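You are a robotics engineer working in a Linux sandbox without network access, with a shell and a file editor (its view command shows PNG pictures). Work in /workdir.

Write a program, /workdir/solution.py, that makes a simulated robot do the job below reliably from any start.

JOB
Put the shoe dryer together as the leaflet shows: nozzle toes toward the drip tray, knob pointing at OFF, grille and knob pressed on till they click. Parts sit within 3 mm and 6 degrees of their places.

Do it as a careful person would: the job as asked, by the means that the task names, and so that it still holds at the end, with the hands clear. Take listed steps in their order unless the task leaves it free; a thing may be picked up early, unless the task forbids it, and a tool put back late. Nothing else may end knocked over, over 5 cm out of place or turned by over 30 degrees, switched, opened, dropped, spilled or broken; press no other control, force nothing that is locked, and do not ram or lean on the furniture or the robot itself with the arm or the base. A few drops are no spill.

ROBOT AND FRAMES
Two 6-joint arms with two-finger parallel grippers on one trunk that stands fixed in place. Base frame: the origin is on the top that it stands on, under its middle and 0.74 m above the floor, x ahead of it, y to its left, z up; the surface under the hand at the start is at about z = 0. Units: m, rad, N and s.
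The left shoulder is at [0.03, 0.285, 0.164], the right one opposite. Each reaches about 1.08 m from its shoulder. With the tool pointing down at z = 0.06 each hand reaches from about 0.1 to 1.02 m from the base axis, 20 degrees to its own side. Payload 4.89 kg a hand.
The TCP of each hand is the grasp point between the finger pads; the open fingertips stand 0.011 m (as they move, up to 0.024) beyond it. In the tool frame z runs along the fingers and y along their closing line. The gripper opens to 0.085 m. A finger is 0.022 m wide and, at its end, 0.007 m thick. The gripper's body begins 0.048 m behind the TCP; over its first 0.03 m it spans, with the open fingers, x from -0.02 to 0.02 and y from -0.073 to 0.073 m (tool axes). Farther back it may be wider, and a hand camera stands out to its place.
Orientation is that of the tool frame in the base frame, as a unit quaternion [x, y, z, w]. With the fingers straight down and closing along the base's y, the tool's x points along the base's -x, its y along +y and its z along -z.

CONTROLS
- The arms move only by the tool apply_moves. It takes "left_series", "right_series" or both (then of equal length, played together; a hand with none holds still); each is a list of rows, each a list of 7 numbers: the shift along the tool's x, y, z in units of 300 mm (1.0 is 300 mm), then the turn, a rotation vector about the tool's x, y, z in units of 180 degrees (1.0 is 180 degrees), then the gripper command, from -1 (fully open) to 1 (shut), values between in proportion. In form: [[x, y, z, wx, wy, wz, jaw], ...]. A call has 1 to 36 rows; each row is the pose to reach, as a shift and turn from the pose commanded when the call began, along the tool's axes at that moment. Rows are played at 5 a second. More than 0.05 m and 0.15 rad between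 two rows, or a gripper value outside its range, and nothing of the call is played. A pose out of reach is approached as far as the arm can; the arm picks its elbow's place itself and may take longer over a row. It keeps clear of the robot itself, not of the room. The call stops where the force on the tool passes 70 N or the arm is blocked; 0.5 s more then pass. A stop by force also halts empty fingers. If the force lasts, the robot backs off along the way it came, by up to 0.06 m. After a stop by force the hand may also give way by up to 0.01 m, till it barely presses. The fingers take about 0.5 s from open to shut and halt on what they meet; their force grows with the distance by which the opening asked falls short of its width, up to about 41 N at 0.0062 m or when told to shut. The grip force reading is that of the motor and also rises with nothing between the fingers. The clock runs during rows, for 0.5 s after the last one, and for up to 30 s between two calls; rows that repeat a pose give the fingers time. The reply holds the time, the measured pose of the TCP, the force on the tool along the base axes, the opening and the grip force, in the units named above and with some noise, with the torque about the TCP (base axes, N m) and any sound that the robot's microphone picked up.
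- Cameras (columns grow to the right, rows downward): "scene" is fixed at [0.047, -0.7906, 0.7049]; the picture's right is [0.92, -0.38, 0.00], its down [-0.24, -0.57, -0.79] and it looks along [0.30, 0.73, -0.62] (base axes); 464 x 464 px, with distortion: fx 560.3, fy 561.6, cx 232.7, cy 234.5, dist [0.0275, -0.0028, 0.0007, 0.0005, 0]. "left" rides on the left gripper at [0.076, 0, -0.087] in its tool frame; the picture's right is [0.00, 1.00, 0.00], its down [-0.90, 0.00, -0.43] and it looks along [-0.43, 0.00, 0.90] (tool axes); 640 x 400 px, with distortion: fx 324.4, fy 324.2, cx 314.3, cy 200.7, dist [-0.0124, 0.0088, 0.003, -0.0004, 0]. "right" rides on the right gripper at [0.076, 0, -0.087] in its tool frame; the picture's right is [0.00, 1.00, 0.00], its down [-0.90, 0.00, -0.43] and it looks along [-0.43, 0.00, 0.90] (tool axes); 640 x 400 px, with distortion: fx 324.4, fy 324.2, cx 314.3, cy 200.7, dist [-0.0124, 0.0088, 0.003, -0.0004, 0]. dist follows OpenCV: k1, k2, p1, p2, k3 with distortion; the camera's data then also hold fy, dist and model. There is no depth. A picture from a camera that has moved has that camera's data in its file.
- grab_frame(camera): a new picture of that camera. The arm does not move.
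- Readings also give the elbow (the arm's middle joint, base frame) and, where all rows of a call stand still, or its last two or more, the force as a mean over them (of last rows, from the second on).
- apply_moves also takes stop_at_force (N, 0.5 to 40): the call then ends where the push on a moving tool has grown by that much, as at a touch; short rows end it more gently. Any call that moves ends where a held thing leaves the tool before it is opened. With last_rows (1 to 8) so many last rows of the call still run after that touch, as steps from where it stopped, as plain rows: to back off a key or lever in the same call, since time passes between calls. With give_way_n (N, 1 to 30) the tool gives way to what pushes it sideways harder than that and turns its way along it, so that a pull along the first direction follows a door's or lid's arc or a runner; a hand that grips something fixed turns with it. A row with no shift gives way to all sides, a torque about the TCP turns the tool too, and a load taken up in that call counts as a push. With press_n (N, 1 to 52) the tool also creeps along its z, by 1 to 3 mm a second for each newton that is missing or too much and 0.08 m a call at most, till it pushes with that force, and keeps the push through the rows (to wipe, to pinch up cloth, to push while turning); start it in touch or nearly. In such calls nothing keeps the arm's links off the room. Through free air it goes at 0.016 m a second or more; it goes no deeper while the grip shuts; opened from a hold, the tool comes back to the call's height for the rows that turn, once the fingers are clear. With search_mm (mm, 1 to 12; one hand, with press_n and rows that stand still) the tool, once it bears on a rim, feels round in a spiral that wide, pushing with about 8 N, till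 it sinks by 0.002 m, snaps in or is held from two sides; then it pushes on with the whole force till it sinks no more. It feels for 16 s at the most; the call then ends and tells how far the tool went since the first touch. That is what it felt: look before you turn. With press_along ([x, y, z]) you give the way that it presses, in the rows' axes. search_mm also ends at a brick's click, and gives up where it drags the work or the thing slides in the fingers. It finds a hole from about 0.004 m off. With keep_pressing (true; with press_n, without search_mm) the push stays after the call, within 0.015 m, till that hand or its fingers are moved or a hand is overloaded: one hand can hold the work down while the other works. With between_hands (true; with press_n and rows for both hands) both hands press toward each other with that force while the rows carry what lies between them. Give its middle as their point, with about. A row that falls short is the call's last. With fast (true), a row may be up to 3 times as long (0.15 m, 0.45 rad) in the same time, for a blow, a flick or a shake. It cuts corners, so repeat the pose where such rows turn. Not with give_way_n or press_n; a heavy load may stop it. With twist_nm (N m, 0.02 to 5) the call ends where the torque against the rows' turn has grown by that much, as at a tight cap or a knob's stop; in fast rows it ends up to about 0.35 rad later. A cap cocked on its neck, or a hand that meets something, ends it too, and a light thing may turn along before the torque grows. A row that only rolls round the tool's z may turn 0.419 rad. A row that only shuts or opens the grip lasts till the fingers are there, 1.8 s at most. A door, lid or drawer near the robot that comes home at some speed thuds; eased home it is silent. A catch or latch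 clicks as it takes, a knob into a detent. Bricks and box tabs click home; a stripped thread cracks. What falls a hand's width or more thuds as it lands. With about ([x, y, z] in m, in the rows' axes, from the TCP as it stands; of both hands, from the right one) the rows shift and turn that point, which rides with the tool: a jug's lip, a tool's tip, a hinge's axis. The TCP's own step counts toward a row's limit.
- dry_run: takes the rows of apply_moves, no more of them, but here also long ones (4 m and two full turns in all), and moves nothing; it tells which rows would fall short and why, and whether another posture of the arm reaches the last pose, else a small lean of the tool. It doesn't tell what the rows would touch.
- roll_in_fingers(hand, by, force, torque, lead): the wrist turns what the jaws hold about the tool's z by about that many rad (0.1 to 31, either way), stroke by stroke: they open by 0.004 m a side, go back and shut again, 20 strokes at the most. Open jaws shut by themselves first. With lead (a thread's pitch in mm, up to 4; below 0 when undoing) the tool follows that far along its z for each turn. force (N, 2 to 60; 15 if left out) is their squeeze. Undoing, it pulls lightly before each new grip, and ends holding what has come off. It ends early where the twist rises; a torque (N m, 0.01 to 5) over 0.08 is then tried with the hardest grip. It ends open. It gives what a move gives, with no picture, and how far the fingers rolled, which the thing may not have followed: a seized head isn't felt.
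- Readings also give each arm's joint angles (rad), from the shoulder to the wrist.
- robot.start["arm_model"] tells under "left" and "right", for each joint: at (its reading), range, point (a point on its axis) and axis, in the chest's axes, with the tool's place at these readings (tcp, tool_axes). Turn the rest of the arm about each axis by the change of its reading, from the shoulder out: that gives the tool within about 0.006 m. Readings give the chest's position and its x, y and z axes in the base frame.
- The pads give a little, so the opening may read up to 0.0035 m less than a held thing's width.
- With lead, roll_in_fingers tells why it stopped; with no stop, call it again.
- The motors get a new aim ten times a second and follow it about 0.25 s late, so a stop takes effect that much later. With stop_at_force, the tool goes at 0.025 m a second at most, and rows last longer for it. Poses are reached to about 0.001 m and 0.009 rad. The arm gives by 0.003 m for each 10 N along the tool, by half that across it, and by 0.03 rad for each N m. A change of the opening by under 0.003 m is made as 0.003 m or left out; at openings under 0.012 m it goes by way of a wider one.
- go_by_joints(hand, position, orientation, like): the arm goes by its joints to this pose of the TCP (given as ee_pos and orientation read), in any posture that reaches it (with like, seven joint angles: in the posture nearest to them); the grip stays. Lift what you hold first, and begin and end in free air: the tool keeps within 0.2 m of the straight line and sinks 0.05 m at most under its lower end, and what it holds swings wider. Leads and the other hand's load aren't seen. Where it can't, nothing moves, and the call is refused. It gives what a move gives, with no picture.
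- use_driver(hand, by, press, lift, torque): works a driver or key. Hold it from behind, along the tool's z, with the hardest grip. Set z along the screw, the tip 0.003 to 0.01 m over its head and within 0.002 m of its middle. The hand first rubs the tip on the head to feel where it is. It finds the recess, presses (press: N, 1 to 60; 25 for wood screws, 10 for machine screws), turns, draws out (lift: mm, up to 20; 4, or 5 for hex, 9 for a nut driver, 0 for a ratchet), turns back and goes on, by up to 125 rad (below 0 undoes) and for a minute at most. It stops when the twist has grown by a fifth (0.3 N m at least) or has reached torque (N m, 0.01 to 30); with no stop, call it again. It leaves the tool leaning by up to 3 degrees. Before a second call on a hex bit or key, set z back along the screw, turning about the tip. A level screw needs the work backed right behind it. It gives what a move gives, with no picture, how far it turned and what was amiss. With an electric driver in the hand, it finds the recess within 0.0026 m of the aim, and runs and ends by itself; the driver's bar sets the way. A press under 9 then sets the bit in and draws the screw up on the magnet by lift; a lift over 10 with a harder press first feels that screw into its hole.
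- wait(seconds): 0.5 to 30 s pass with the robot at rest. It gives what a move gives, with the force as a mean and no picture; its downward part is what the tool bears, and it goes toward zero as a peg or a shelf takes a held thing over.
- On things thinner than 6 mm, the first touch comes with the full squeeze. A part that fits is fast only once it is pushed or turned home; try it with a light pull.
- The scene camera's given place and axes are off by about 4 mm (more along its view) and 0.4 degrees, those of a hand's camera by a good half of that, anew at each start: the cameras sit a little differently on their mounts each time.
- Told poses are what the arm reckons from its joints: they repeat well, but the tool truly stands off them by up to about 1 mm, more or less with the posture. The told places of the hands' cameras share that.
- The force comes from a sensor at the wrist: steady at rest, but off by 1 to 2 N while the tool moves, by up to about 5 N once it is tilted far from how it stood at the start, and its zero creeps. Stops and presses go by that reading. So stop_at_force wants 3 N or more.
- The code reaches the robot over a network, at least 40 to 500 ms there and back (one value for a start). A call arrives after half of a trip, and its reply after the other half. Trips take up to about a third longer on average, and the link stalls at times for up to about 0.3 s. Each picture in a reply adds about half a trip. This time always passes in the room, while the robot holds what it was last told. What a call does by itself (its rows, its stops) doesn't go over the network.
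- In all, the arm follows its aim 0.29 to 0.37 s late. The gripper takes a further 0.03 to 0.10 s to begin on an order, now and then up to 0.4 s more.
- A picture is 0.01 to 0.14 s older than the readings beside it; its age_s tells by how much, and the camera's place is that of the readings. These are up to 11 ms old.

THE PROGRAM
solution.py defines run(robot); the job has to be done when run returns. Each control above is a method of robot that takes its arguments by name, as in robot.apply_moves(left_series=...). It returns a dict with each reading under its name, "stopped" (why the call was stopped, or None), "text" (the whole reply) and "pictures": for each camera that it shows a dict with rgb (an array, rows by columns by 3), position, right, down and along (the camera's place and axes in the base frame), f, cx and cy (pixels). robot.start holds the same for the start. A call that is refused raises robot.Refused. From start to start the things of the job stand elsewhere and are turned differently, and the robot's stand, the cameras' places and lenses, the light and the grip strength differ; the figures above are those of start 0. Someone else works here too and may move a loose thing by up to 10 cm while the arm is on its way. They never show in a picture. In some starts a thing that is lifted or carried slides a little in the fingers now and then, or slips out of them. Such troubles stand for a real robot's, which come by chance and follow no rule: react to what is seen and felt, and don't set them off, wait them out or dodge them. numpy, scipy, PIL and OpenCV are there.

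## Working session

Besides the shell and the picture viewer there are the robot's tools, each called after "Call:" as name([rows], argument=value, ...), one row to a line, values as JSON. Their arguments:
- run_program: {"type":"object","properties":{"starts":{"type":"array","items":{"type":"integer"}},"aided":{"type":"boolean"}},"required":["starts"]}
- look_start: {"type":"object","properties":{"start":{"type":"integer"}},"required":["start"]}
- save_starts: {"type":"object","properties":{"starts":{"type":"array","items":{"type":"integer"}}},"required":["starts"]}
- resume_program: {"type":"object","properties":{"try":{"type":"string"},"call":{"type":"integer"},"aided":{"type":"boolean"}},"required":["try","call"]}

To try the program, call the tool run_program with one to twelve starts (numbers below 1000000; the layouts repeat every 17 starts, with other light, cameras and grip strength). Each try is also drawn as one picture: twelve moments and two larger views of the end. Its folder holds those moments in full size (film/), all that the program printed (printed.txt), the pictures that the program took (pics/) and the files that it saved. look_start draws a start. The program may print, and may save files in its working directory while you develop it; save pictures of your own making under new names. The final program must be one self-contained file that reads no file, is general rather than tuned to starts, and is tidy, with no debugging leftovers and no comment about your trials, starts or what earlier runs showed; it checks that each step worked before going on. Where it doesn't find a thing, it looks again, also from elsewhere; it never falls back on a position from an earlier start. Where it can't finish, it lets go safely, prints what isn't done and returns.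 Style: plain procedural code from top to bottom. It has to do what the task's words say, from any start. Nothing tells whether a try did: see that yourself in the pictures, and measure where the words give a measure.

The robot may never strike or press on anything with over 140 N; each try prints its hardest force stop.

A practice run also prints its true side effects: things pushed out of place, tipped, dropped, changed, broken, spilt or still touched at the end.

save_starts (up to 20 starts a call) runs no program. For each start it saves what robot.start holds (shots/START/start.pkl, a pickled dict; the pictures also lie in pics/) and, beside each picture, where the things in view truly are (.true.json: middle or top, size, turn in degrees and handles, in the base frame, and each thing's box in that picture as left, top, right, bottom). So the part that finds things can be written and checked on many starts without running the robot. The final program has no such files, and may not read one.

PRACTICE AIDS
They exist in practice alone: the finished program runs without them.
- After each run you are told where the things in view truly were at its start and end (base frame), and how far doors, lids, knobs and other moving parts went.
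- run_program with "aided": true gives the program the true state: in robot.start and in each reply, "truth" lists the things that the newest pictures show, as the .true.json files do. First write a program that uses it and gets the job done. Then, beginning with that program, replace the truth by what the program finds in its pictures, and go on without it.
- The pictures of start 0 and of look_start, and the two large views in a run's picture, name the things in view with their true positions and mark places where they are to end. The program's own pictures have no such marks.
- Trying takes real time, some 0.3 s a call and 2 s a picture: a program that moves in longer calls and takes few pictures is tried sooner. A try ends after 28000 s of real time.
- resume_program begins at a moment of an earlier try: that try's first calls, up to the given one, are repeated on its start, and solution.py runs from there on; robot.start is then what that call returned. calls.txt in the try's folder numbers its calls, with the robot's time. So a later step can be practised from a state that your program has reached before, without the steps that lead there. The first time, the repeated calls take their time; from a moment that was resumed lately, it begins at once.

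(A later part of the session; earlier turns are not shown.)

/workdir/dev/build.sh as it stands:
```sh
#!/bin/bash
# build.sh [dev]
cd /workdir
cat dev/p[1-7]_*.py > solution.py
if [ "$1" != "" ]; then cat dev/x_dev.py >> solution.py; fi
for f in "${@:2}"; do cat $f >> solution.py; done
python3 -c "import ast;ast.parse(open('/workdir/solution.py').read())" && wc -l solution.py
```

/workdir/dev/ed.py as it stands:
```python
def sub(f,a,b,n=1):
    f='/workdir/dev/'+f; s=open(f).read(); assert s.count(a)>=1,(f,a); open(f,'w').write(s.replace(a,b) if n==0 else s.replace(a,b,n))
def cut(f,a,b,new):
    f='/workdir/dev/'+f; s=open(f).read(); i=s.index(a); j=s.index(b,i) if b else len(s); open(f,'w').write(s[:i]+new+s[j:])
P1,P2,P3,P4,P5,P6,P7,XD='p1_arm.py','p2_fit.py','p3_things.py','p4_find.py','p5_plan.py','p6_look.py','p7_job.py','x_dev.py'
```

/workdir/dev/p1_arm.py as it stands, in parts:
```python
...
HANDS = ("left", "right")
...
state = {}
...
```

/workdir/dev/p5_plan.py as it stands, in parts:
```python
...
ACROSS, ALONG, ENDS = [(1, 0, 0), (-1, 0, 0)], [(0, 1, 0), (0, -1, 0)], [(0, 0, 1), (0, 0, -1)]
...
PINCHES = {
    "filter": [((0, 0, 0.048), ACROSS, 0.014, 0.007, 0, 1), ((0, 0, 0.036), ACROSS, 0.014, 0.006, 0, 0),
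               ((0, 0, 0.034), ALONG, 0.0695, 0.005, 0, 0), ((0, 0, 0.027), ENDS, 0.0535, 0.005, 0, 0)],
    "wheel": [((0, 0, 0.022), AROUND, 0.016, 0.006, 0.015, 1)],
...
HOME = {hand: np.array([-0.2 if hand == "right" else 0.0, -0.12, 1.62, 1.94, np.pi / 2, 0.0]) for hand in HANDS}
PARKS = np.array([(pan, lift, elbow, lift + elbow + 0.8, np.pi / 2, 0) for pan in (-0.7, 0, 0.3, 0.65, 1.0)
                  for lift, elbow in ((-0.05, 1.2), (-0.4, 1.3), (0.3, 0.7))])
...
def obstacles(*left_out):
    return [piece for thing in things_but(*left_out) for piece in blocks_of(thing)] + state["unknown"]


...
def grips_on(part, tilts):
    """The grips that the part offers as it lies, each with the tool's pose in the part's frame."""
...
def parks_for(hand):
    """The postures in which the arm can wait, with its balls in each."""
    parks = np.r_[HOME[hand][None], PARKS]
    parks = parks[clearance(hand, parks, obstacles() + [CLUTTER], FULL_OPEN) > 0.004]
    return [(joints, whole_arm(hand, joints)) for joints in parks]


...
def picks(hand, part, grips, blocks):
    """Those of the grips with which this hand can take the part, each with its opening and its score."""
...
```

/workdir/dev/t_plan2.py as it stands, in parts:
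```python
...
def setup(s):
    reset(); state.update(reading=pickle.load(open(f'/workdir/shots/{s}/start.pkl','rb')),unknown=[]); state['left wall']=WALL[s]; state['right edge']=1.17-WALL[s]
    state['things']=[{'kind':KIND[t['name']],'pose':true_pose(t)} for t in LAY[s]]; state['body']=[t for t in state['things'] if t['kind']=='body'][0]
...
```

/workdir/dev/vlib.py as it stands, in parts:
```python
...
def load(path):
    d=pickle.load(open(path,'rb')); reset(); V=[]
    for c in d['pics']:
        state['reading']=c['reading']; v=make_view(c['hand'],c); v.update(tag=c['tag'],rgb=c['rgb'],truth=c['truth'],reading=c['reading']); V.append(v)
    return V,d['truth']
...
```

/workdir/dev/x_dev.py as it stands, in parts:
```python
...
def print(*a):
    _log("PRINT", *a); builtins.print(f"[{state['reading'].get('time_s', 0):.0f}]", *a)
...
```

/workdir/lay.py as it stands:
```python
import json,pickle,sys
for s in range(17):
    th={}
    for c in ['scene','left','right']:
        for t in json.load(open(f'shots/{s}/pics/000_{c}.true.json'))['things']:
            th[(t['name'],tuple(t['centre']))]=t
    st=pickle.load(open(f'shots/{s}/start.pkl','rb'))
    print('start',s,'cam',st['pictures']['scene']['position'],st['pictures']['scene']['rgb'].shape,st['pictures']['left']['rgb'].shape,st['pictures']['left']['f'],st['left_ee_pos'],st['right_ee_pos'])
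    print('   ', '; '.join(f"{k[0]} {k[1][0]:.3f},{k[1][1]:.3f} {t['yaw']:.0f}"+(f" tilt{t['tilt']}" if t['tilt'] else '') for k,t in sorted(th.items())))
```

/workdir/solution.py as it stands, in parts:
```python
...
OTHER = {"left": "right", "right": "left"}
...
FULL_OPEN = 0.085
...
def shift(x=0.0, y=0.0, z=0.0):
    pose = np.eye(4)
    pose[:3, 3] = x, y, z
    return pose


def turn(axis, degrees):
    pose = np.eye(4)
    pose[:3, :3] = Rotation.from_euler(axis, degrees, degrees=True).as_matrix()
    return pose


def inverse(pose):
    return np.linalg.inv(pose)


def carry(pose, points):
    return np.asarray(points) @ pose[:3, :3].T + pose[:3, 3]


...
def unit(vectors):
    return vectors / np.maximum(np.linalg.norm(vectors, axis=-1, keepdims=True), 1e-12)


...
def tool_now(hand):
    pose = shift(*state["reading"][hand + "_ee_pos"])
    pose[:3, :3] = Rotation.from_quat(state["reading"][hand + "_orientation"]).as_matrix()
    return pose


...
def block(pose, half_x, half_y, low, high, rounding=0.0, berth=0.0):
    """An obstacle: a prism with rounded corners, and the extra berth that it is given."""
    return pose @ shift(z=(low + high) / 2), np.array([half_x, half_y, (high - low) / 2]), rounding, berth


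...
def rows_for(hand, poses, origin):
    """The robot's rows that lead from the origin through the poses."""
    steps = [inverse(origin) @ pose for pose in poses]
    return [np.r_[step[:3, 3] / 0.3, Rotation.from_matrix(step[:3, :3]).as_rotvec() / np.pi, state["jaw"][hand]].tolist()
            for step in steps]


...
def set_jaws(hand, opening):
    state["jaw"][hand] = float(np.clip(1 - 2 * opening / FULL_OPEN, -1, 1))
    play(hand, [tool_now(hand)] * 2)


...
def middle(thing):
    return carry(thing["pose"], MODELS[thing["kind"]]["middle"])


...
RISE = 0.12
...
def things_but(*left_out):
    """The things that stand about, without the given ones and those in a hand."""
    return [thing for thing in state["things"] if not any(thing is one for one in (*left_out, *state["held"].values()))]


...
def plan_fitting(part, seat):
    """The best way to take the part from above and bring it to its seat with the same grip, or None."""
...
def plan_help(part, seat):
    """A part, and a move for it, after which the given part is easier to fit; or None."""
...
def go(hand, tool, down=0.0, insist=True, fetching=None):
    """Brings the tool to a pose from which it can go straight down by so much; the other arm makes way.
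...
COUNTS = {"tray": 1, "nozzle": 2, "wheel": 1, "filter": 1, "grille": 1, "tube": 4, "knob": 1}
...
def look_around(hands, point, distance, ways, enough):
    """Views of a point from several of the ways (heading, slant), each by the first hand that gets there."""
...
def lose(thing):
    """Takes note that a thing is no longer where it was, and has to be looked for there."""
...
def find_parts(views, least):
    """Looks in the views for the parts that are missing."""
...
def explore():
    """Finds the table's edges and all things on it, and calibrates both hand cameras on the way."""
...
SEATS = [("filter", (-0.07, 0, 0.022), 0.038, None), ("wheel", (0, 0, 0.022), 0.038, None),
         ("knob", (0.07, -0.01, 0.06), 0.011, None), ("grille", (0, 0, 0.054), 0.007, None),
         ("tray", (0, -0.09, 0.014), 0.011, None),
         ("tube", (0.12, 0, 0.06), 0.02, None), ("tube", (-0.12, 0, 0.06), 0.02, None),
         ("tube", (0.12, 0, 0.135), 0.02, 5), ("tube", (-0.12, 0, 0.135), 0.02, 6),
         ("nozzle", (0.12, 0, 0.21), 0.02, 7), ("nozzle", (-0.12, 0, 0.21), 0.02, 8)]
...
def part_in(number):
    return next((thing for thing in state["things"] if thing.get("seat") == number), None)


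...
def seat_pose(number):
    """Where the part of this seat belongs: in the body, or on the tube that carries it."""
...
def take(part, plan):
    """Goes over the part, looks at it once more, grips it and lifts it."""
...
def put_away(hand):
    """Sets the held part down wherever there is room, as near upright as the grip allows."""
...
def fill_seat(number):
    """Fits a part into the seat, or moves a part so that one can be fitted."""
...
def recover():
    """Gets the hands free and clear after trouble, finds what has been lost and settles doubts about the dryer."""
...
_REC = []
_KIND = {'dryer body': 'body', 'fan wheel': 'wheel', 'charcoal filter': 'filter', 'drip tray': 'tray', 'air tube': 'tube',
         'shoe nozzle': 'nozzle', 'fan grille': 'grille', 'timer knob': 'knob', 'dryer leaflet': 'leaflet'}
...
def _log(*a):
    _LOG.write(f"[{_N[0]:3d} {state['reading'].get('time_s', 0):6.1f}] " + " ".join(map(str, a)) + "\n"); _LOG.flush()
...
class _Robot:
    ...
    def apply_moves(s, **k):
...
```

```bash
cd /workdir; cat dev/t_plan2.py; python3 lay.py | cut -c1-250 | head -40; df -h /workdir | tail -1
```

```text
exec(open('/workdir/dev/vlib.py').read())
import json,os
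SEATS=[('filter',(-.07,0,.022)),('wheel',(0,0,.022)),('knob',(.07,-.01,.06)),('grille',(0,0,.054)),('tray',(0,-.09,.014))]+[(k,(x,0,z)) for k,z in(('tube',.06),('tube',.135),('nozzle',.21)) for x in(.12,-.12)]
WALL={0:.538,9:.638,13:.638,1:.638,2:.538,3:.538,4:.538,5:.638,6:.538,7:.538,8:.588,10:.538,11:.538,12:.688,16:.638,14:.538,15:.588}
def layout(s):
    f=[r for r in RUNS if r.endswith(f'start{s}')]
    if f: T=pickle.load(open(f'/workdir/runs/{f[0]}/data.pkl','rb'))['truth']
    else:
        T=[]
        for p in glob.glob(f'/workdir/shots/{s}/pics/*.true.json'):
            j=json.load(open(p)); j=j if isinstance(j,list) else j['things']
            T+=[t for t in j if 'centre' in t and not any(t['name']==u['name'] and t['centre']==u['centre'] for u in T)]
    return [t for t in T if t['name'] in KIND]
if not os.path.exists('/workdir/dev/layouts.pkl'): pickle.dump({s:layout(s) for s in range(17)},open('/workdir/dev/layouts.pkl','wb'))
LAY=pickle.load(open('/workdir/dev/layouts.pkl','rb'))
def setup(s):
    reset(); state.update(reading=pickle.load(open(f'/workdir/shots/{s}/start.pkl','rb')),unknown=[]); state['left wall']=WALL[s]; state['right edge']=1.17-WALL[s]
    state['things']=[{'kind':KIND[t['name']],'pose':true_pose(t)} for t in LAY[s]]; state['body']=[t for t in state['things'] if t['kind']=='body'][0]
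if __name__=='__main__':
  for s in map(int,sys.argv[1:]):
    setup(s); out=[]; t0=time.time()
    for k,at in SEATS:
        seat=state['body']['pose']@shift(*at)
        for it in range(5):
            P=[p for p in state['things'] if p['kind']==k and p.get('seat') is None]
            plans=[(plan_fitting(p,seat),p) for p in P]; plans=[x for x in plans if x[0]]
            if plans:
                pl,p=max(plans,key=lambda x:x[0]['score']); p['pose']=pl['goal']; p['seat']=1; out.append(f"{k[:2]}:{pl['hand'][0]}{pl['score']*1000:.0f}"+('n' if pl['opening']-pl['width']<.012 else '')+('w' if pl['merit']<1 else '')); break
            t1=time.time(); h=next((h for h in(plan_help(p,seat) for p in P) if h),None)
            if not h: out.append(k+' STUCK' if P else k+' absent'); [p.update(seat=1,pose=seat) for p in P[:1]]; break
            out.append(f"[move {h[0]['kind']} {h[0]['pose'][:2,3].round(2)} {h[1]['hand'][0]} tilt{h[1]['tilt']} w{h[1]['width']} ->{h[1]['goal'][:2,3].round(2)} {time.time()-t1:.1f}s]"); h[0]['pose']=h[1]['goal']
    print(s,' '.join(out),f'{time.time()-t0:.1f}s',flush=True)
start 0 cam [ 0.047  -0.7906  0.7049] (464, 464, 3) (400, 640, 3) 324.4 [0.5324, 0.1766, 0.3038] [0.4994, -0.2558, 0.3628]
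    air tube 0.164,0.084 -147; air tube 0.353,0.224 -170; air tube 0.470,-0.117 15; charcoal filter 0.459,0.239 162; drip tray 0.409,0.370 1; dryer body 0.316,-0.023 -87; dryer leaflet 0.617,-0.047 -90; fan grille 0.205,-0.334 -172; shoe nozzle 0.414
start 1 cam [0.0824 0.1712 1.1175] (464, 464, 3) (400, 640, 3) 324.4 [0.5286, 0.1878, 0.2827] [0.5302, -0.1844, 0.2913]
    air tube 0.452,0.397 -168; air tube 0.455,0.240 -24; air tube 0.459,0.058 -26; air tube 0.479,-0.102 149; charcoal filter 0.177,0.339 3; drip tray 0.290,0.404 -68; dryer body 0.283,0.043 -88; dryer leaflet 0.617,0.053 -90; fan grille 0.127,-0.254
start 2 cam [-0.5273 -1.8152  1.284 ] (464, 464, 3) (400, 640, 3) 324.4 [0.4928, 0.2688, 0.355] [0.6534, -0.282, 0.2721]
    air tube 0.150,0.322 80; air tube 0.354,0.402 -94; air tube 0.366,0.327 113; air tube 0.544,0.306 0; charcoal filter 0.536,0.232 -128; drip tray 0.259,0.277 -77; dryer body 0.304,-0.052 -91; dryer leaflet 0.563,-0.061 -91; fan wheel 0.483,-0.354 
start 3 cam [-0.0353  0.073   1.0686] (464, 464, 3) (400, 640, 3) 324.4 [0.5227, 0.2034, 0.3462] [0.5549, -0.271, 0.2788]
    air tube 0.373,0.295 -148; air tube 0.387,0.221 -86; air tube 0.440,0.010 -159; air tube 0.492,0.274 -7; charcoal filter 0.432,0.142 175; drip tray 0.107,0.201 -101; dryer body 0.283,-0.074 -95; dryer leaflet 0.617,-0.047 -90; fan grille 0.273,-0
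start 4 cam [-0.2906 -1.4057  1.1512] (464, 464, 3) (400, 640, 3) 324.4 [0.5812, 0.2332, 0.3418] [0.5676, -0.3195, 0.3054]
    air tube 0.371,0.333 -13; air tube 0.439,0.098 -44; air tube 0.445,0.230 115; air tube 0.447,-0.038 -162; charcoal filter 0.185,0.382 90; drip tray 0.202,0.211 25; dryer body 0.303,-0.047 -90; dryer leaflet 0.617,-0.047 -90; fan grille 0.229,-0.4
start 5 cam [ 0.055  -0.8398  0.4569] (464, 464, 3) (400, 640, 3) 324.4 [0.5217, 0.4237, 0.3147] [0.5568, -0.0662, 0.3463]
    air tube 0.109,0.170 151; air tube 0.409,0.268 -180; air tube 0.441,0.058 -5; air tube 0.453,-0.016 141; charcoal filter 0.455,0.400 106; drip tray 0.240,0.384 -75; dryer body 0.303,0.053 -90; dryer leaflet 0.617,0.053 -90; fan grille 0.199,-0.20
start 6 cam [-0.0826  0.08    1.0891] (464, 464, 3) (400, 640, 3) 324.4 [0.5621, 0.2451, 0.3372] [0.5603, -0.202, 0.3144]
    air tube 0.288,0.223 -11; air tube 0.381,0.236 -144; air tube 0.412,0.382 125; air tube 0.477,0.091 177; charcoal filter 0.320,0.311 63; drip tray 0.128,0.217 -143; dryer body 0.330,-0.056 -4; dryer leaflet 0.617,-0.047 -90; fan grille 0.219,-0.3
start 7 cam [-0.2731 -1.3792  1.1418] (464, 464, 3) (400, 640, 3) 324.4 [0.583, 0.1695, 0.3027] [0.5563, -0.2716, 0.3118]
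    air tube 0.405,0.177 88; air tube 0.429,0.252 28; air tube 0.455,-0.060 -83; charcoal filter 0.508,0.206 95; drip tray 0.113,0.125 85; dryer body 0.303,-0.047 -90; dryer leaflet 0.611,-0.074 -86; fan grille 0.202,-0.408 -168; fan wheel 0.196,-0.3
start 8 cam [-0.2244  0.1363  1.4583] (464, 464, 3) (400, 640, 3) 324.4 [0.3051, 0.24, 0.365] [0.5526, -0.1018, 0.3151]
    air tube 0.134,0.233 86; air tube 0.359,0.249 41; air tube 0.369,0.417 -73; air tube 0.425,0.199 -5; charcoal filter 0.356,0.337 -26; drip tray 0.266,0.360 -97; dryer body 0.269,-0.003 166; dryer leaflet 0.599,-0.016 -90; fan grille 0.109,-0.277 
start 9 cam [-0.1011  0.0121  0.84  ] (464, 464, 3) (400, 640, 3) 324.4 [0.4608, 0.4542, 0.2981] [0.5571, -0.0677, 0.342]
    air tube 0.312,0.299 -156; air tube 0.436,0.419 144; air tube 0.448,0.334 -101; charcoal filter 0.025,0.202 76; drip tray 0.184,0.375 -90; dryer body 0.250,0.051 -92; dryer leaflet 0.509,0.046 -104; fan grille 0.199,-0.317 -31; fan wheel -0.025,-
start 10 cam [0.0487 0.0812 1.1263] (464, 464, 3) (400, 640, 3) 324.4 [0.6354, 0.1766, 0.2804] [0.6111, -0.3754, 0.3224]
    air tube 0.130,-0.049 166; air tube 0.162,0.115 -26; air tube 0.379,0.356 -54; air tube 0.457,0.034 -138; charcoal filter 0.473,0.161 -19; drip tray 0.131,0.266 1; dryer body 0.310,-0.045 -93; dryer leaflet 0.617,-0.076 -89; fan grille 0.199,-0.3
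start 11 cam [-0.7206 -1.6957  1.3006] (464, 464, 3) (400, 640, 3) 324.4 [0.6184, 0.2292, 0.328] [0.4997, -0.2555, 0.2783]
    air tube 0.137,0.120 -57; air tube 0.382,0.249 -35; air tube 0.442,-0.014 -5; air tube 0.442,0.341 157; charcoal filter 0.059,0.257 -1; drip tray 0.233,0.263 -90; dryer body 0.282,-0.067 90; dryer leaflet 0.616,-0.036 -91; fan grille 0.180,-0.355
start 12 cam [-0.2754 -0.4417  1.2432] (464, 464, 3) (400, 640, 3) 324.4 [0.4749, 0.2988, 0.3606] [0.5514, -0.1041, 0.2661]
    air tube 0.056,0.182 88; air tube 0.331,0.516 169; air tube 0.405,0.334 29; air tube 0.413,0.095 -74; charcoal filter 0.144,0.242 75 tilt90; drip tray 0.216,0.401 -95; dryer body 0.272,0.085 -89; dryer leaflet 0.565,0.114 -91; fan grille 0.150,-0
start 13 cam [0.0434 0.0728 1.1307] (464, 464, 3) (400, 640, 3) 324.4 [0.5621, 0.4827, 0.3013] [0.5596, -0.0352, 0.3509]
    air tube 0.355,0.309 -111; air tube 0.438,0.030 -170; air tube 0.445,0.289 100; air tube 0.449,0.501 138; charcoal filter 0.490,0.371 102; drip tray 0.238,0.417 -100; dryer body 0.303,0.053 -90; dryer leaflet 0.589,0.016 -91; fan grille 0.259,-0.
start 14 cam [0.0219 0.2874 1.0655] (464, 464, 3) (400, 640, 3) 324.4 [0.4957, 0.2627, 0.311] [0.5191, -0.2127, 0.2804]
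    air tube 0.143,0.106 78; air tube 0.297,0.366 42; air tube 0.448,0.183 113; air tube 0.465,0.022 58; charcoal filter 0.319,0.175 -166; drip tray 0.197,0.286 -98; dryer body 0.320,-0.059 -89; dryer leaflet 0.617,-0.037 -88; fan grille 0.195,-0.365
start 15 cam [ 0.0791 -0.0063  1.1195] (464, 464, 3) (400, 640, 3) 324.4 [0.5908, 0.3018, 0.2747] [0.5839, -0.2998, 0.3408]
    air tube 0.322,0.407 -97; air tube 0.363,0.302 60; air tube 0.469,-0.038 -82; air tube 0.477,0.077 -24; charcoal filter 0.399,0.199 17; drip tray 0.189,0.334 99; dryer body 0.301,-0.016 -91; dryer leaflet 0.618,0.023 -89; fan grille 0.147,-0.305 
start 16 cam [ 0.003  -0.7312  0.5494] (464, 464, 3) (400, 640, 3) 324.4 [0.4998, 0.4591, 0.2681] [0.3869, 0.0348, 0.3426]
    air tube 0.327,0.466 10; air tube 0.349,0.373 138; air tube 0.437,0.490 23; charcoal filter 0.204,0.162 95; drip tray 0.245,0.421 -100; dryer body 0.387,0.062 -89; dryer leaflet 0.610,0.075 -91; fan wheel 0.160,-0.035 122; shoe nozzle 0.364,-0.16
/dev/vda        252G  4.8G   77G   6% /
```

```bash
cd /workdir; for r in 018_start34 018_start37 018_start38 018_start43 018_start45 019_start39 019_start42 019_start50 019_start53 019_start55 019_start63; do grep -h "STOP.*\(left\|leaves\|slip\|fell\|lost\)" runs/$r/log.txt | grep -v "push" | cut -c1-90 | sed "s/^/$r /" | head -3; done; python3 - <<'E'
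import pickle
r=pickle.load(open('/workdir/runs/019_start50/rec.pkl','rb'))
for t in r[27]['truth']:
    if 'wheel' in t['name'] or 'body' in t['name']: print(t)
E
```

```text
018_start34 [ 64  162.5]      l insert/feel_in/glide 22 {'stop_at_force': 3.5} [342.6, 49.0, 93.6] F [
018_start34 [ 88  209.9]      l insert/feel_in/glide 22 {'stop_at_force': 3.5} [345.2, -21.3, 62.9] F 
018_start34 [137  304.7]      l insert/feel_in/glide 7 {'stop_at_force': 3.5} [345.2, -21.0, 93.7] F [
018_start37 [ 64  126.8]      l insert/feel_in/glide 22 {'stop_at_force': 3.5} [319.3, -7.1, 87.8] F [
018_start37 [175  313.3]      l insert/feel_in/glide 6 {'stop_at_force': 3.5} [313.1, -76.3, 94.4] F [
018_start37 [252  439.9]      l insert/feel_in/glide 13 {'stop_at_force': 3.5} [323.7, 42.3, 134.0] F 
018_start38 [ 83  186.4]      l insert/feel_in/glide 22 {'stop_at_force': 3.5} [332.3, 22.7, 87.8] F [
018_start38 [107  227.7]      l insert/feel_in/glide 22 {'stop_at_force': 3.5} [332.8, -47.7, 63.0] F 
018_start38 [218  418.3]      r fill_seat/take/glide 6  [439.6, 97.2, 194.3] F [-0.3, -0.3, 0.4] T [0.
018_start43 [ 63  154.4]      l fill_seat/set_down/glide 12 {'stop_at_force': 3} [563.8, 409.1, 61.0] 
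018_start43 [ 84  196.3]      l insert/feel_in/glide 22 {'stop_at_force': 3.5} [281.7, 119.9, 88.0] F 
018_start43 [150  331.4]      l insert/feel_in/glide 8 {'stop_at_force': 3.5} [267.9, -20.1, 91.7] F [
018_start45 [ 83  193.0]      l insert/feel_in/glide 22 {'stop_at_force': 3.5} [251.9, -136.6, 88.7] F
018_start45 [149  319.4]      l insert/feel_in/glide 9 {'stop_at_force': 3.5} [261.7, 3.2, 89.0] F [0.
018_start45 [175  375.3]      l fill_seat/set_down/glide 12 {'stop_at_force': 3} [387.3, -454.5, 38.6]
019_start39 [ 66  152.2]      l insert/feel_in/glide 22 {'stop_at_force': 3.5} [332.8, 122.4, 88.1] F 
019_start39 [140  286.7]      l insert/feel_in/glide 6 {'stop_at_force': 3.5} [333.1, 52.3, 94.8] F [0
019_start39 [242  480.4]      l insert/feel_in/glide 13 {'stop_at_force': 3.5} [333.9, 171.7, 133.2] F
019_start42 [ 64  140.7]      l insert/feel_in/glide 22 {'stop_at_force': 3.5} [331.0, -50.5, 94.0] F 
019_start42 [ 89  180.2]      l insert/feel_in/glide 22 {'stop_at_force': 3.5} [262.6, -34.0, 63.1] F 
019_start42 [134  254.7]      r fill_seat/set_down/glide 19 {'stop_at_force': 5} [400.7, -442.4, 52.7]
019_start50 [ 64  140.6]      l insert/feel_in/glide 22 {'stop_at_force': 3.5} [416.7, 133.1, 122.8] F
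019_start50 [ 66  146.2]      l insert/feel_in/glide 15 {'stop_at_force': 3.5} [416.5, 133.0, 88.0] F 
019_start50 [ 83  175.3]      l fill_seat/go/follow 8  [294.1, -4.3, 162.1] F [-1.8, -0.4, -0.3] T [0.
019_start53 [ 64  151.9]      l insert/feel_in/glide 22 {'stop_at_force': 3.5} [334.6, 17.4, 88.1] F [
019_start53 [229  492.9]      l insert/feel_in/glide 13 {'stop_at_force': 3.5} [331.0, -171.8, 137.0] 
019_start53 [253  542.5]      l insert/feel_in/glide 13 {'stop_at_force': 3.5} [336.0, 67.9, 130.9] F 
019_start55 [ 84  173.7]      l insert/feel_in/glide 22 {'stop_at_force': 3.5} [332.5, 23.0, 88.0] F [
019_start55 [109  214.6]      l insert/feel_in/glide 22 {'stop_at_force': 3.5} [333.1, -47.0, 63.3] F 
019_start55 [126  247.9]      r fill_seat/take/glide 6  [427.7, -521.3, 148.4] F [0.9, 0.0, -0.9] T [0
019_start63 [ 84  180.6]      l fill_seat/set_down/glide 23 {'stop_at_force': 3} [503.1, -205.0, 43.9]
019_start63 [200  372.3]      l insert/feel_in/glide 6 {'stop_at_force': 3.5} [301.5, 85.2, 94.6] F [-
019_start63 [279  493.9]      l insert/feel_in/glide 13 {'stop_at_force': 3.5} [299.0, 205.3, 133.9] F
{'name': 'dryer body', 'centre': [0.387, 0.062, 0.04], 'size': [0.32, 0.18, 0.08], 'yaw': -89.0, 'tilt': 0, 'foot_top_z': [0.0, 0.08]}
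{'name': 'fan wheel', 'centre': [0.318, 0.085, 0.029], 'size': [0.062, 0.064, 0.027], 'yaw': 30.0, 'tilt': 147, 'foot_top_z': [-0.004, 0.062]}
```

```bash
cd /workdir; export OMP_NUM_THREADS=1 OPENBLAS_NUM_THREADS=1; cat > dev/e.py <<'E'
exec(open('/workdir/dev/ed.py').read())
sub(P5,'''    "filter": [((0, 0, 0.048), ACROSS, 0.014, 0.007, 0, 1), ((0, 0, 0.036), ACROSS, 0.014, 0.006, 0, 0),
               ((0, 0, 0.034), ALONG, 0.0695, 0.005, 0, 0), ((0, 0, 0.027), ENDS, 0.0535, 0.005, 0, 0)],''',
'''    "filter": [((0, 0, 0.048), ACROSS, 0.014, 0.007, 0, 1), ((0, 0, 0.034), ALONG, 0.0695, 0.005, 0, 0),
               ((0, 0, 0.027), ENDS, 0.0535, 0.005, 0, 0)] + [((0, y, 0.04), ACROSS, 0.014, 0.006, 0, 0) for y in (0, 0.022, -0.022)],''')
sub(P5,'for pan in (-0.7, 0, 0.3, 0.65, 1.0)','for pan in (-0.7, 0, 0.3, 0.65, 1.0, 1.4)')
E
python3 dev/e.py; cat > dev/t2.py <<'E'
exec(open('/workdir/dev/t_plan2.py').read().split("if __name__")[0])
setup(11)
p=[t for t in state['things'] if t['kind']=='filter'][0]
print([j[:3].round(2).tolist() for j,_ in parks_for('left')])
G=grips_on(p,(0,15,-15,30,-30,45,-45,55,-55))
for h in HANDS:
    for g in picks(h,p,G,obstacles(p)):
        T=p['pose']@g['tool']; print(h,g['tilt'],g['width'],T[:3,3].round(3),T[:3,0].round(2),round(g['score'],4),round(g['opening'],3))
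E
python3 dev/t2.py
```

```text
[[0.0, -0.12, 1.62], [0.0, -0.05, 1.2], [0.0, -0.4, 1.3], [0.3, -0.05, 1.2], [0.3, -0.4, 1.3], [0.65, -0.05, 1.2], [0.65, 0.3, 0.7], [1.0, -0.05, 1.2], [1.0, 0.3, 0.7], [1.4, -0.05, 1.2], [1.4, 0.3, 0.7]]
right 0 0.0695 [0.059 0.257 0.046] [-1.    0.02  0.  ] 0.0059 0.085
right 15 0.0695 [0.062 0.257 0.045] [-0.97  0.02  0.26] 0.0093 0.085
right 30 0.0695 [0.065 0.257 0.044] [-0.87  0.02  0.5 ] 0.012 0.085
right 45 0.0695 [0.067 0.257 0.042] [-0.71  0.01  0.71] 0.0106 0.085
right 55 0.0695 [0.069 0.257 0.041] [-0.57  0.01  0.82] 0.0104 0.085
right 0 0.0695 [0.059 0.257 0.046] [ 1.   -0.02  0.  ] 0.0059 0.085
right -15 0.0695 [0.062 0.257 0.045] [ 0.97 -0.02 -0.26] 0.0093 0.085
right -30 0.0695 [0.065 0.257 0.044] [ 0.87 -0.02 -0.5 ] 0.012 0.085
right -45 0.0695 [0.067 0.257 0.042] [ 0.71 -0.01 -0.71] 0.0028 0.085
right 15 0.014 [0.059 0.252 0.065] [0.02 0.97 0.26] 0.003 0.038
right 0 0.014 [0.059 0.257 0.066] [-0.02 -1.    0.  ] 0.0061 0.038
right -15 0.014 [0.059 0.252 0.065] [-0.02 -0.97 -0.26] 0.003 0.038
right 15 0.014 [0.059 0.252 0.058] [0.02 0.97 0.26] 0.0015 0.038
right 0 0.014 [0.059 0.257 0.059] [-0.02 -1.    0.  ] 0.0065 0.038
right -15 0.014 [0.059 0.252 0.058] [-0.02 -0.97 -0.26] 0.0015 0.038
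right -15 0.014 [0.059 0.274 0.058] [-0.02 -0.97 -0.26] 0.012 0.038
right 0 0.014 [0.059 0.235 0.059] [-0.02 -1.    0.  ] 0.0046 0.038
```

```bash
cd /workdir; export OMP_NUM_THREADS=1 OPENBLAS_NUM_THREADS=1; python3 dev/t_plan2.py 11 12 9 | cut -c1-420; grep -h "DRY" runs/019_start62/log.txt runs/019_start49/log.txt | cut -c1-330
```

```text
11 fi:r29 [move wheel [ 0.16 -0.51] r tilt-30 w0.016 ->[ 0.36 -0.55] 0.3s] wh:r35 kn:l32 gr:l26 tr:r35 tu:r35 tu:r35 tu:r35 tu:r34 no:r34 no:r34 1.5s
12 [move filter [0.14 0.22] r tilt15 w0.0535 ->[ 0.35 -0.19] 1.0s] [move filter [ 0.35 -0.19] r tilt-30 w0.0695 ->[ 0.36 -0.16] 0.2s] fi:r35 wh:r29 kn:r33 gr:l35 tr:r32 tu:r36 tu:l35 tu:l34 tu:r24 no:r33 no:r30 2.5s
9 [move filter [0.02 0.2 ] l tilt-30 w0.014 ->[0.36 0.51] 0.4s] fi:l34 wh:r35 kn:l32 gr:l35 tr:r32 tu:l35 tu:l36 tu:l34 tu:l34 no:r34 no:r22w 1.7s
[ 48  107.0]      DRY right hand would fall short: row 9 (row 9: the arm would meet the robot's body; short by 0.015 m and 0.0 rad; no clear posture reaches the last pose from here; it does with the tool turned by [0.14, 0.175, -0.122] rad about the base axes)
[ 52  116.5]      DRY right hand would fall short: row 9 (row 9: the arm would meet the robot's body; short by 0.017 m and 0.0 rad; no clear posture reaches the last pose from here; it does with the tool turned by [0.192, 0.0, -0.192] rad about the base axes)
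[122  213.3]      DRY left hand would fall short: row 9 (row 9: the arm would meet the robot's body; short by 0.008 m and 0.0 rad; no clear posture reaches the last pose from here; it does with the tool turned by [-0.262, -0.017, 0.0] rad about the base axes)
```

```bash
cd /workdir; cat > dev/x_drop.py <<'E'


# ================================================================ drop data collection (dev only)
_rng = np.random.default_rng()
def _drop(part, number):
    kind, _, entry, _ = SEATS[number]
    seat = seat_pose(number)
    plan = plan_fitting(part, seat)
    if not plan:
        h = plan_help(part, seat)
        if not h or h[0] is not part: return None
        plan = h[1]
    take(part, plan); hand = plan['hand']
    height = max(entry + 0.04, RISE - seat[2, 3])
    goal = shift(z=height) @ seat @ inverse(part['in hand'])
    now = tool_now(hand)
    gap = goal[:3, 3] - now[:3, 3]; L = np.linalg.norm(gap[:2])
    back = min(L * .9, _rng.choice([0.0, 0.04, 0.08, 0.12, 0.16, 0.22]) + _rng.uniform(0, .04))
    mid = now.copy(); mid[:3, 3] += gap * (1 - back / max(L, 1e-3)); mid[2, 3] = max(mid[2, 3], now[2, 3] + max(0, gap[2]) * min(1, 1.3 - back / max(L, 1e-3))) + .01
    way = np.r_[unit(gap[:2]), 0]
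    pre = shift(*(-0.06 * way)) @ mid
    if not any(go(hand, shift(z=z) @ pre) for z in (0, .04, .09)): print('no way'); return put_away(hand)
    t = tool_now(hand); v = _rng.choice([0.0, 0.012, 0.03])
    poses = [shift(*(way * min(0.06, .03 * k) + way * v * max(0, k - 2))) @ t for k in range(1, 6)]
    rows = rows_for(hand, poses, t)
    for r in rows[2:]: r[6] = float(max(-1, 1 - 2 * (part['width'] + .008) / FULL_OPEN))
    state['jaw'][hand] = rows[-1][6]
    state['reading'] = state['robot'].apply_moves(**{hand + '_series': rows})
    part['pose'] = tool_now(hand) @ part['in hand']; del state['held'][hand], part['as gripped']
    lose(part); state['doubt'] = False
    spot = np.r_[state['lost'][-1][:2], .03]
    set_jaws(hand, FULL_OPEN)
    hands = [hand, OTHER[hand]]
    n0 = len(_REC)
    views = look_around(hands, spot, 0.38, ((0, 0), (90, 20), (-90, 20), (180, 20), (0, 25)), 3)
    known = [middle(t) for t in state['things']] + _DROPPED
    ts = [t for r in _REC[n0:] for t in r['truth'] if _KIND.get(t['name']) == kind and min(np.linalg.norm(t['centre'] - k) for k in known) > .02]
    state['lost'] = []
    if not ts: print('DROP', kind, 'unseen'); return None
    t = min(ts, key=lambda t: np.linalg.norm(t['centre'] - spot)); c = np.array(t['centre']); n1 = len(_REC)
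    a = _rng.choice([0, 0, 45, -45])
    views += look_around(hands, c, 0.25, ((a, 0), (a + 90, 30), (a - 90, 30), (180, 30), (a, 30), (45, 30), (-45, 30)), 3)
    b = carry(inverse(state['body']['pose']), c)
    _DATA.append(dict(kind=kind, far=list(range(n0, n1)), near=list(range(n1, len(_REC))), truth=t, spot=spot))
    _log('DROP', kind, t, 'in body', b.round(3))
    n = len(state['things']); find_parts(views, .65); new = [x for x in state['things'][n:] if x['kind'] == kind and np.linalg.norm(middle(x) - c) < .02]
    state['things'] = state['things'][:n] + new[:1]
    if new: return new[0]
    _DROPPED.append(c); r = max(t['size']) / 2
    state['unknown'].append(block(shift(*c[:2]) @ turn('z', t['yaw']), r, r if kind != 'tray' else .03, 0, min(t['foot_top_z'][1], c[2] + r), .01))
    COUNTS[kind] -= 1
_DATA, _DROPPED = [], []
def run(robot):
    robot = _Robot(robot)
    state.update({"robot": robot, "reading": robot.start, "jaw": {hand: -1.0 for hand in HANDS}, "mount": {}, "told mount": {},
                  "calibrated": set(), "table tint": {}, "things": [], "held": {}, "lost": [], "doubt": False, "parked": set(),
                  "balks": {hand: [] for hand in HANDS}, "unknown": [block(shift(0.7, 0.02), 0.27, 0.36, 0, 0.275)]})
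    t0 = time.time()
    try:
        explore()
        k = _rng.choice([0, 0, 0, 1, 2, 5, 5])
        for number in range(len(SEATS)):
            kind = SEATS[number][0]
            for rep in range(3 if number < 5 else 2 if number in (5, 9, 10) else 1):
                if time.time() - t0 > 2400: return
                try:
                    if number < k:
                        if not part_in(number): fill_seat(number)
                        continue
                    parts = [t for t in things_but() if t['kind'] == kind and t.get('seat') is None and (t.get('n') == number if rep else 'n' not in t)]
                    if not parts: break
                    parts[0]['n'] = number
                    new = _drop(parts[0], number)
                    if new: new['n'] = number
                except (Trouble, robot.Refused) as e:
                    print(e)
                    try: recover()
                    except (Trouble, robot.Refused) as e: print(e)
    except BaseException:
        print(traceback.format_exc()[-1500:])
    finally:
        pickle.dump(_REC, open('rec.pkl', 'wb')); pickle.dump(_DATA, open('drops.pkl', 'wb'))
        builtins.print(len(_DATA), 'drops')
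E
cp solution.py dev/solution_019.py; bash dev/build.sh dev dev/x_drop.py
```

```text
2129 solution.py
```

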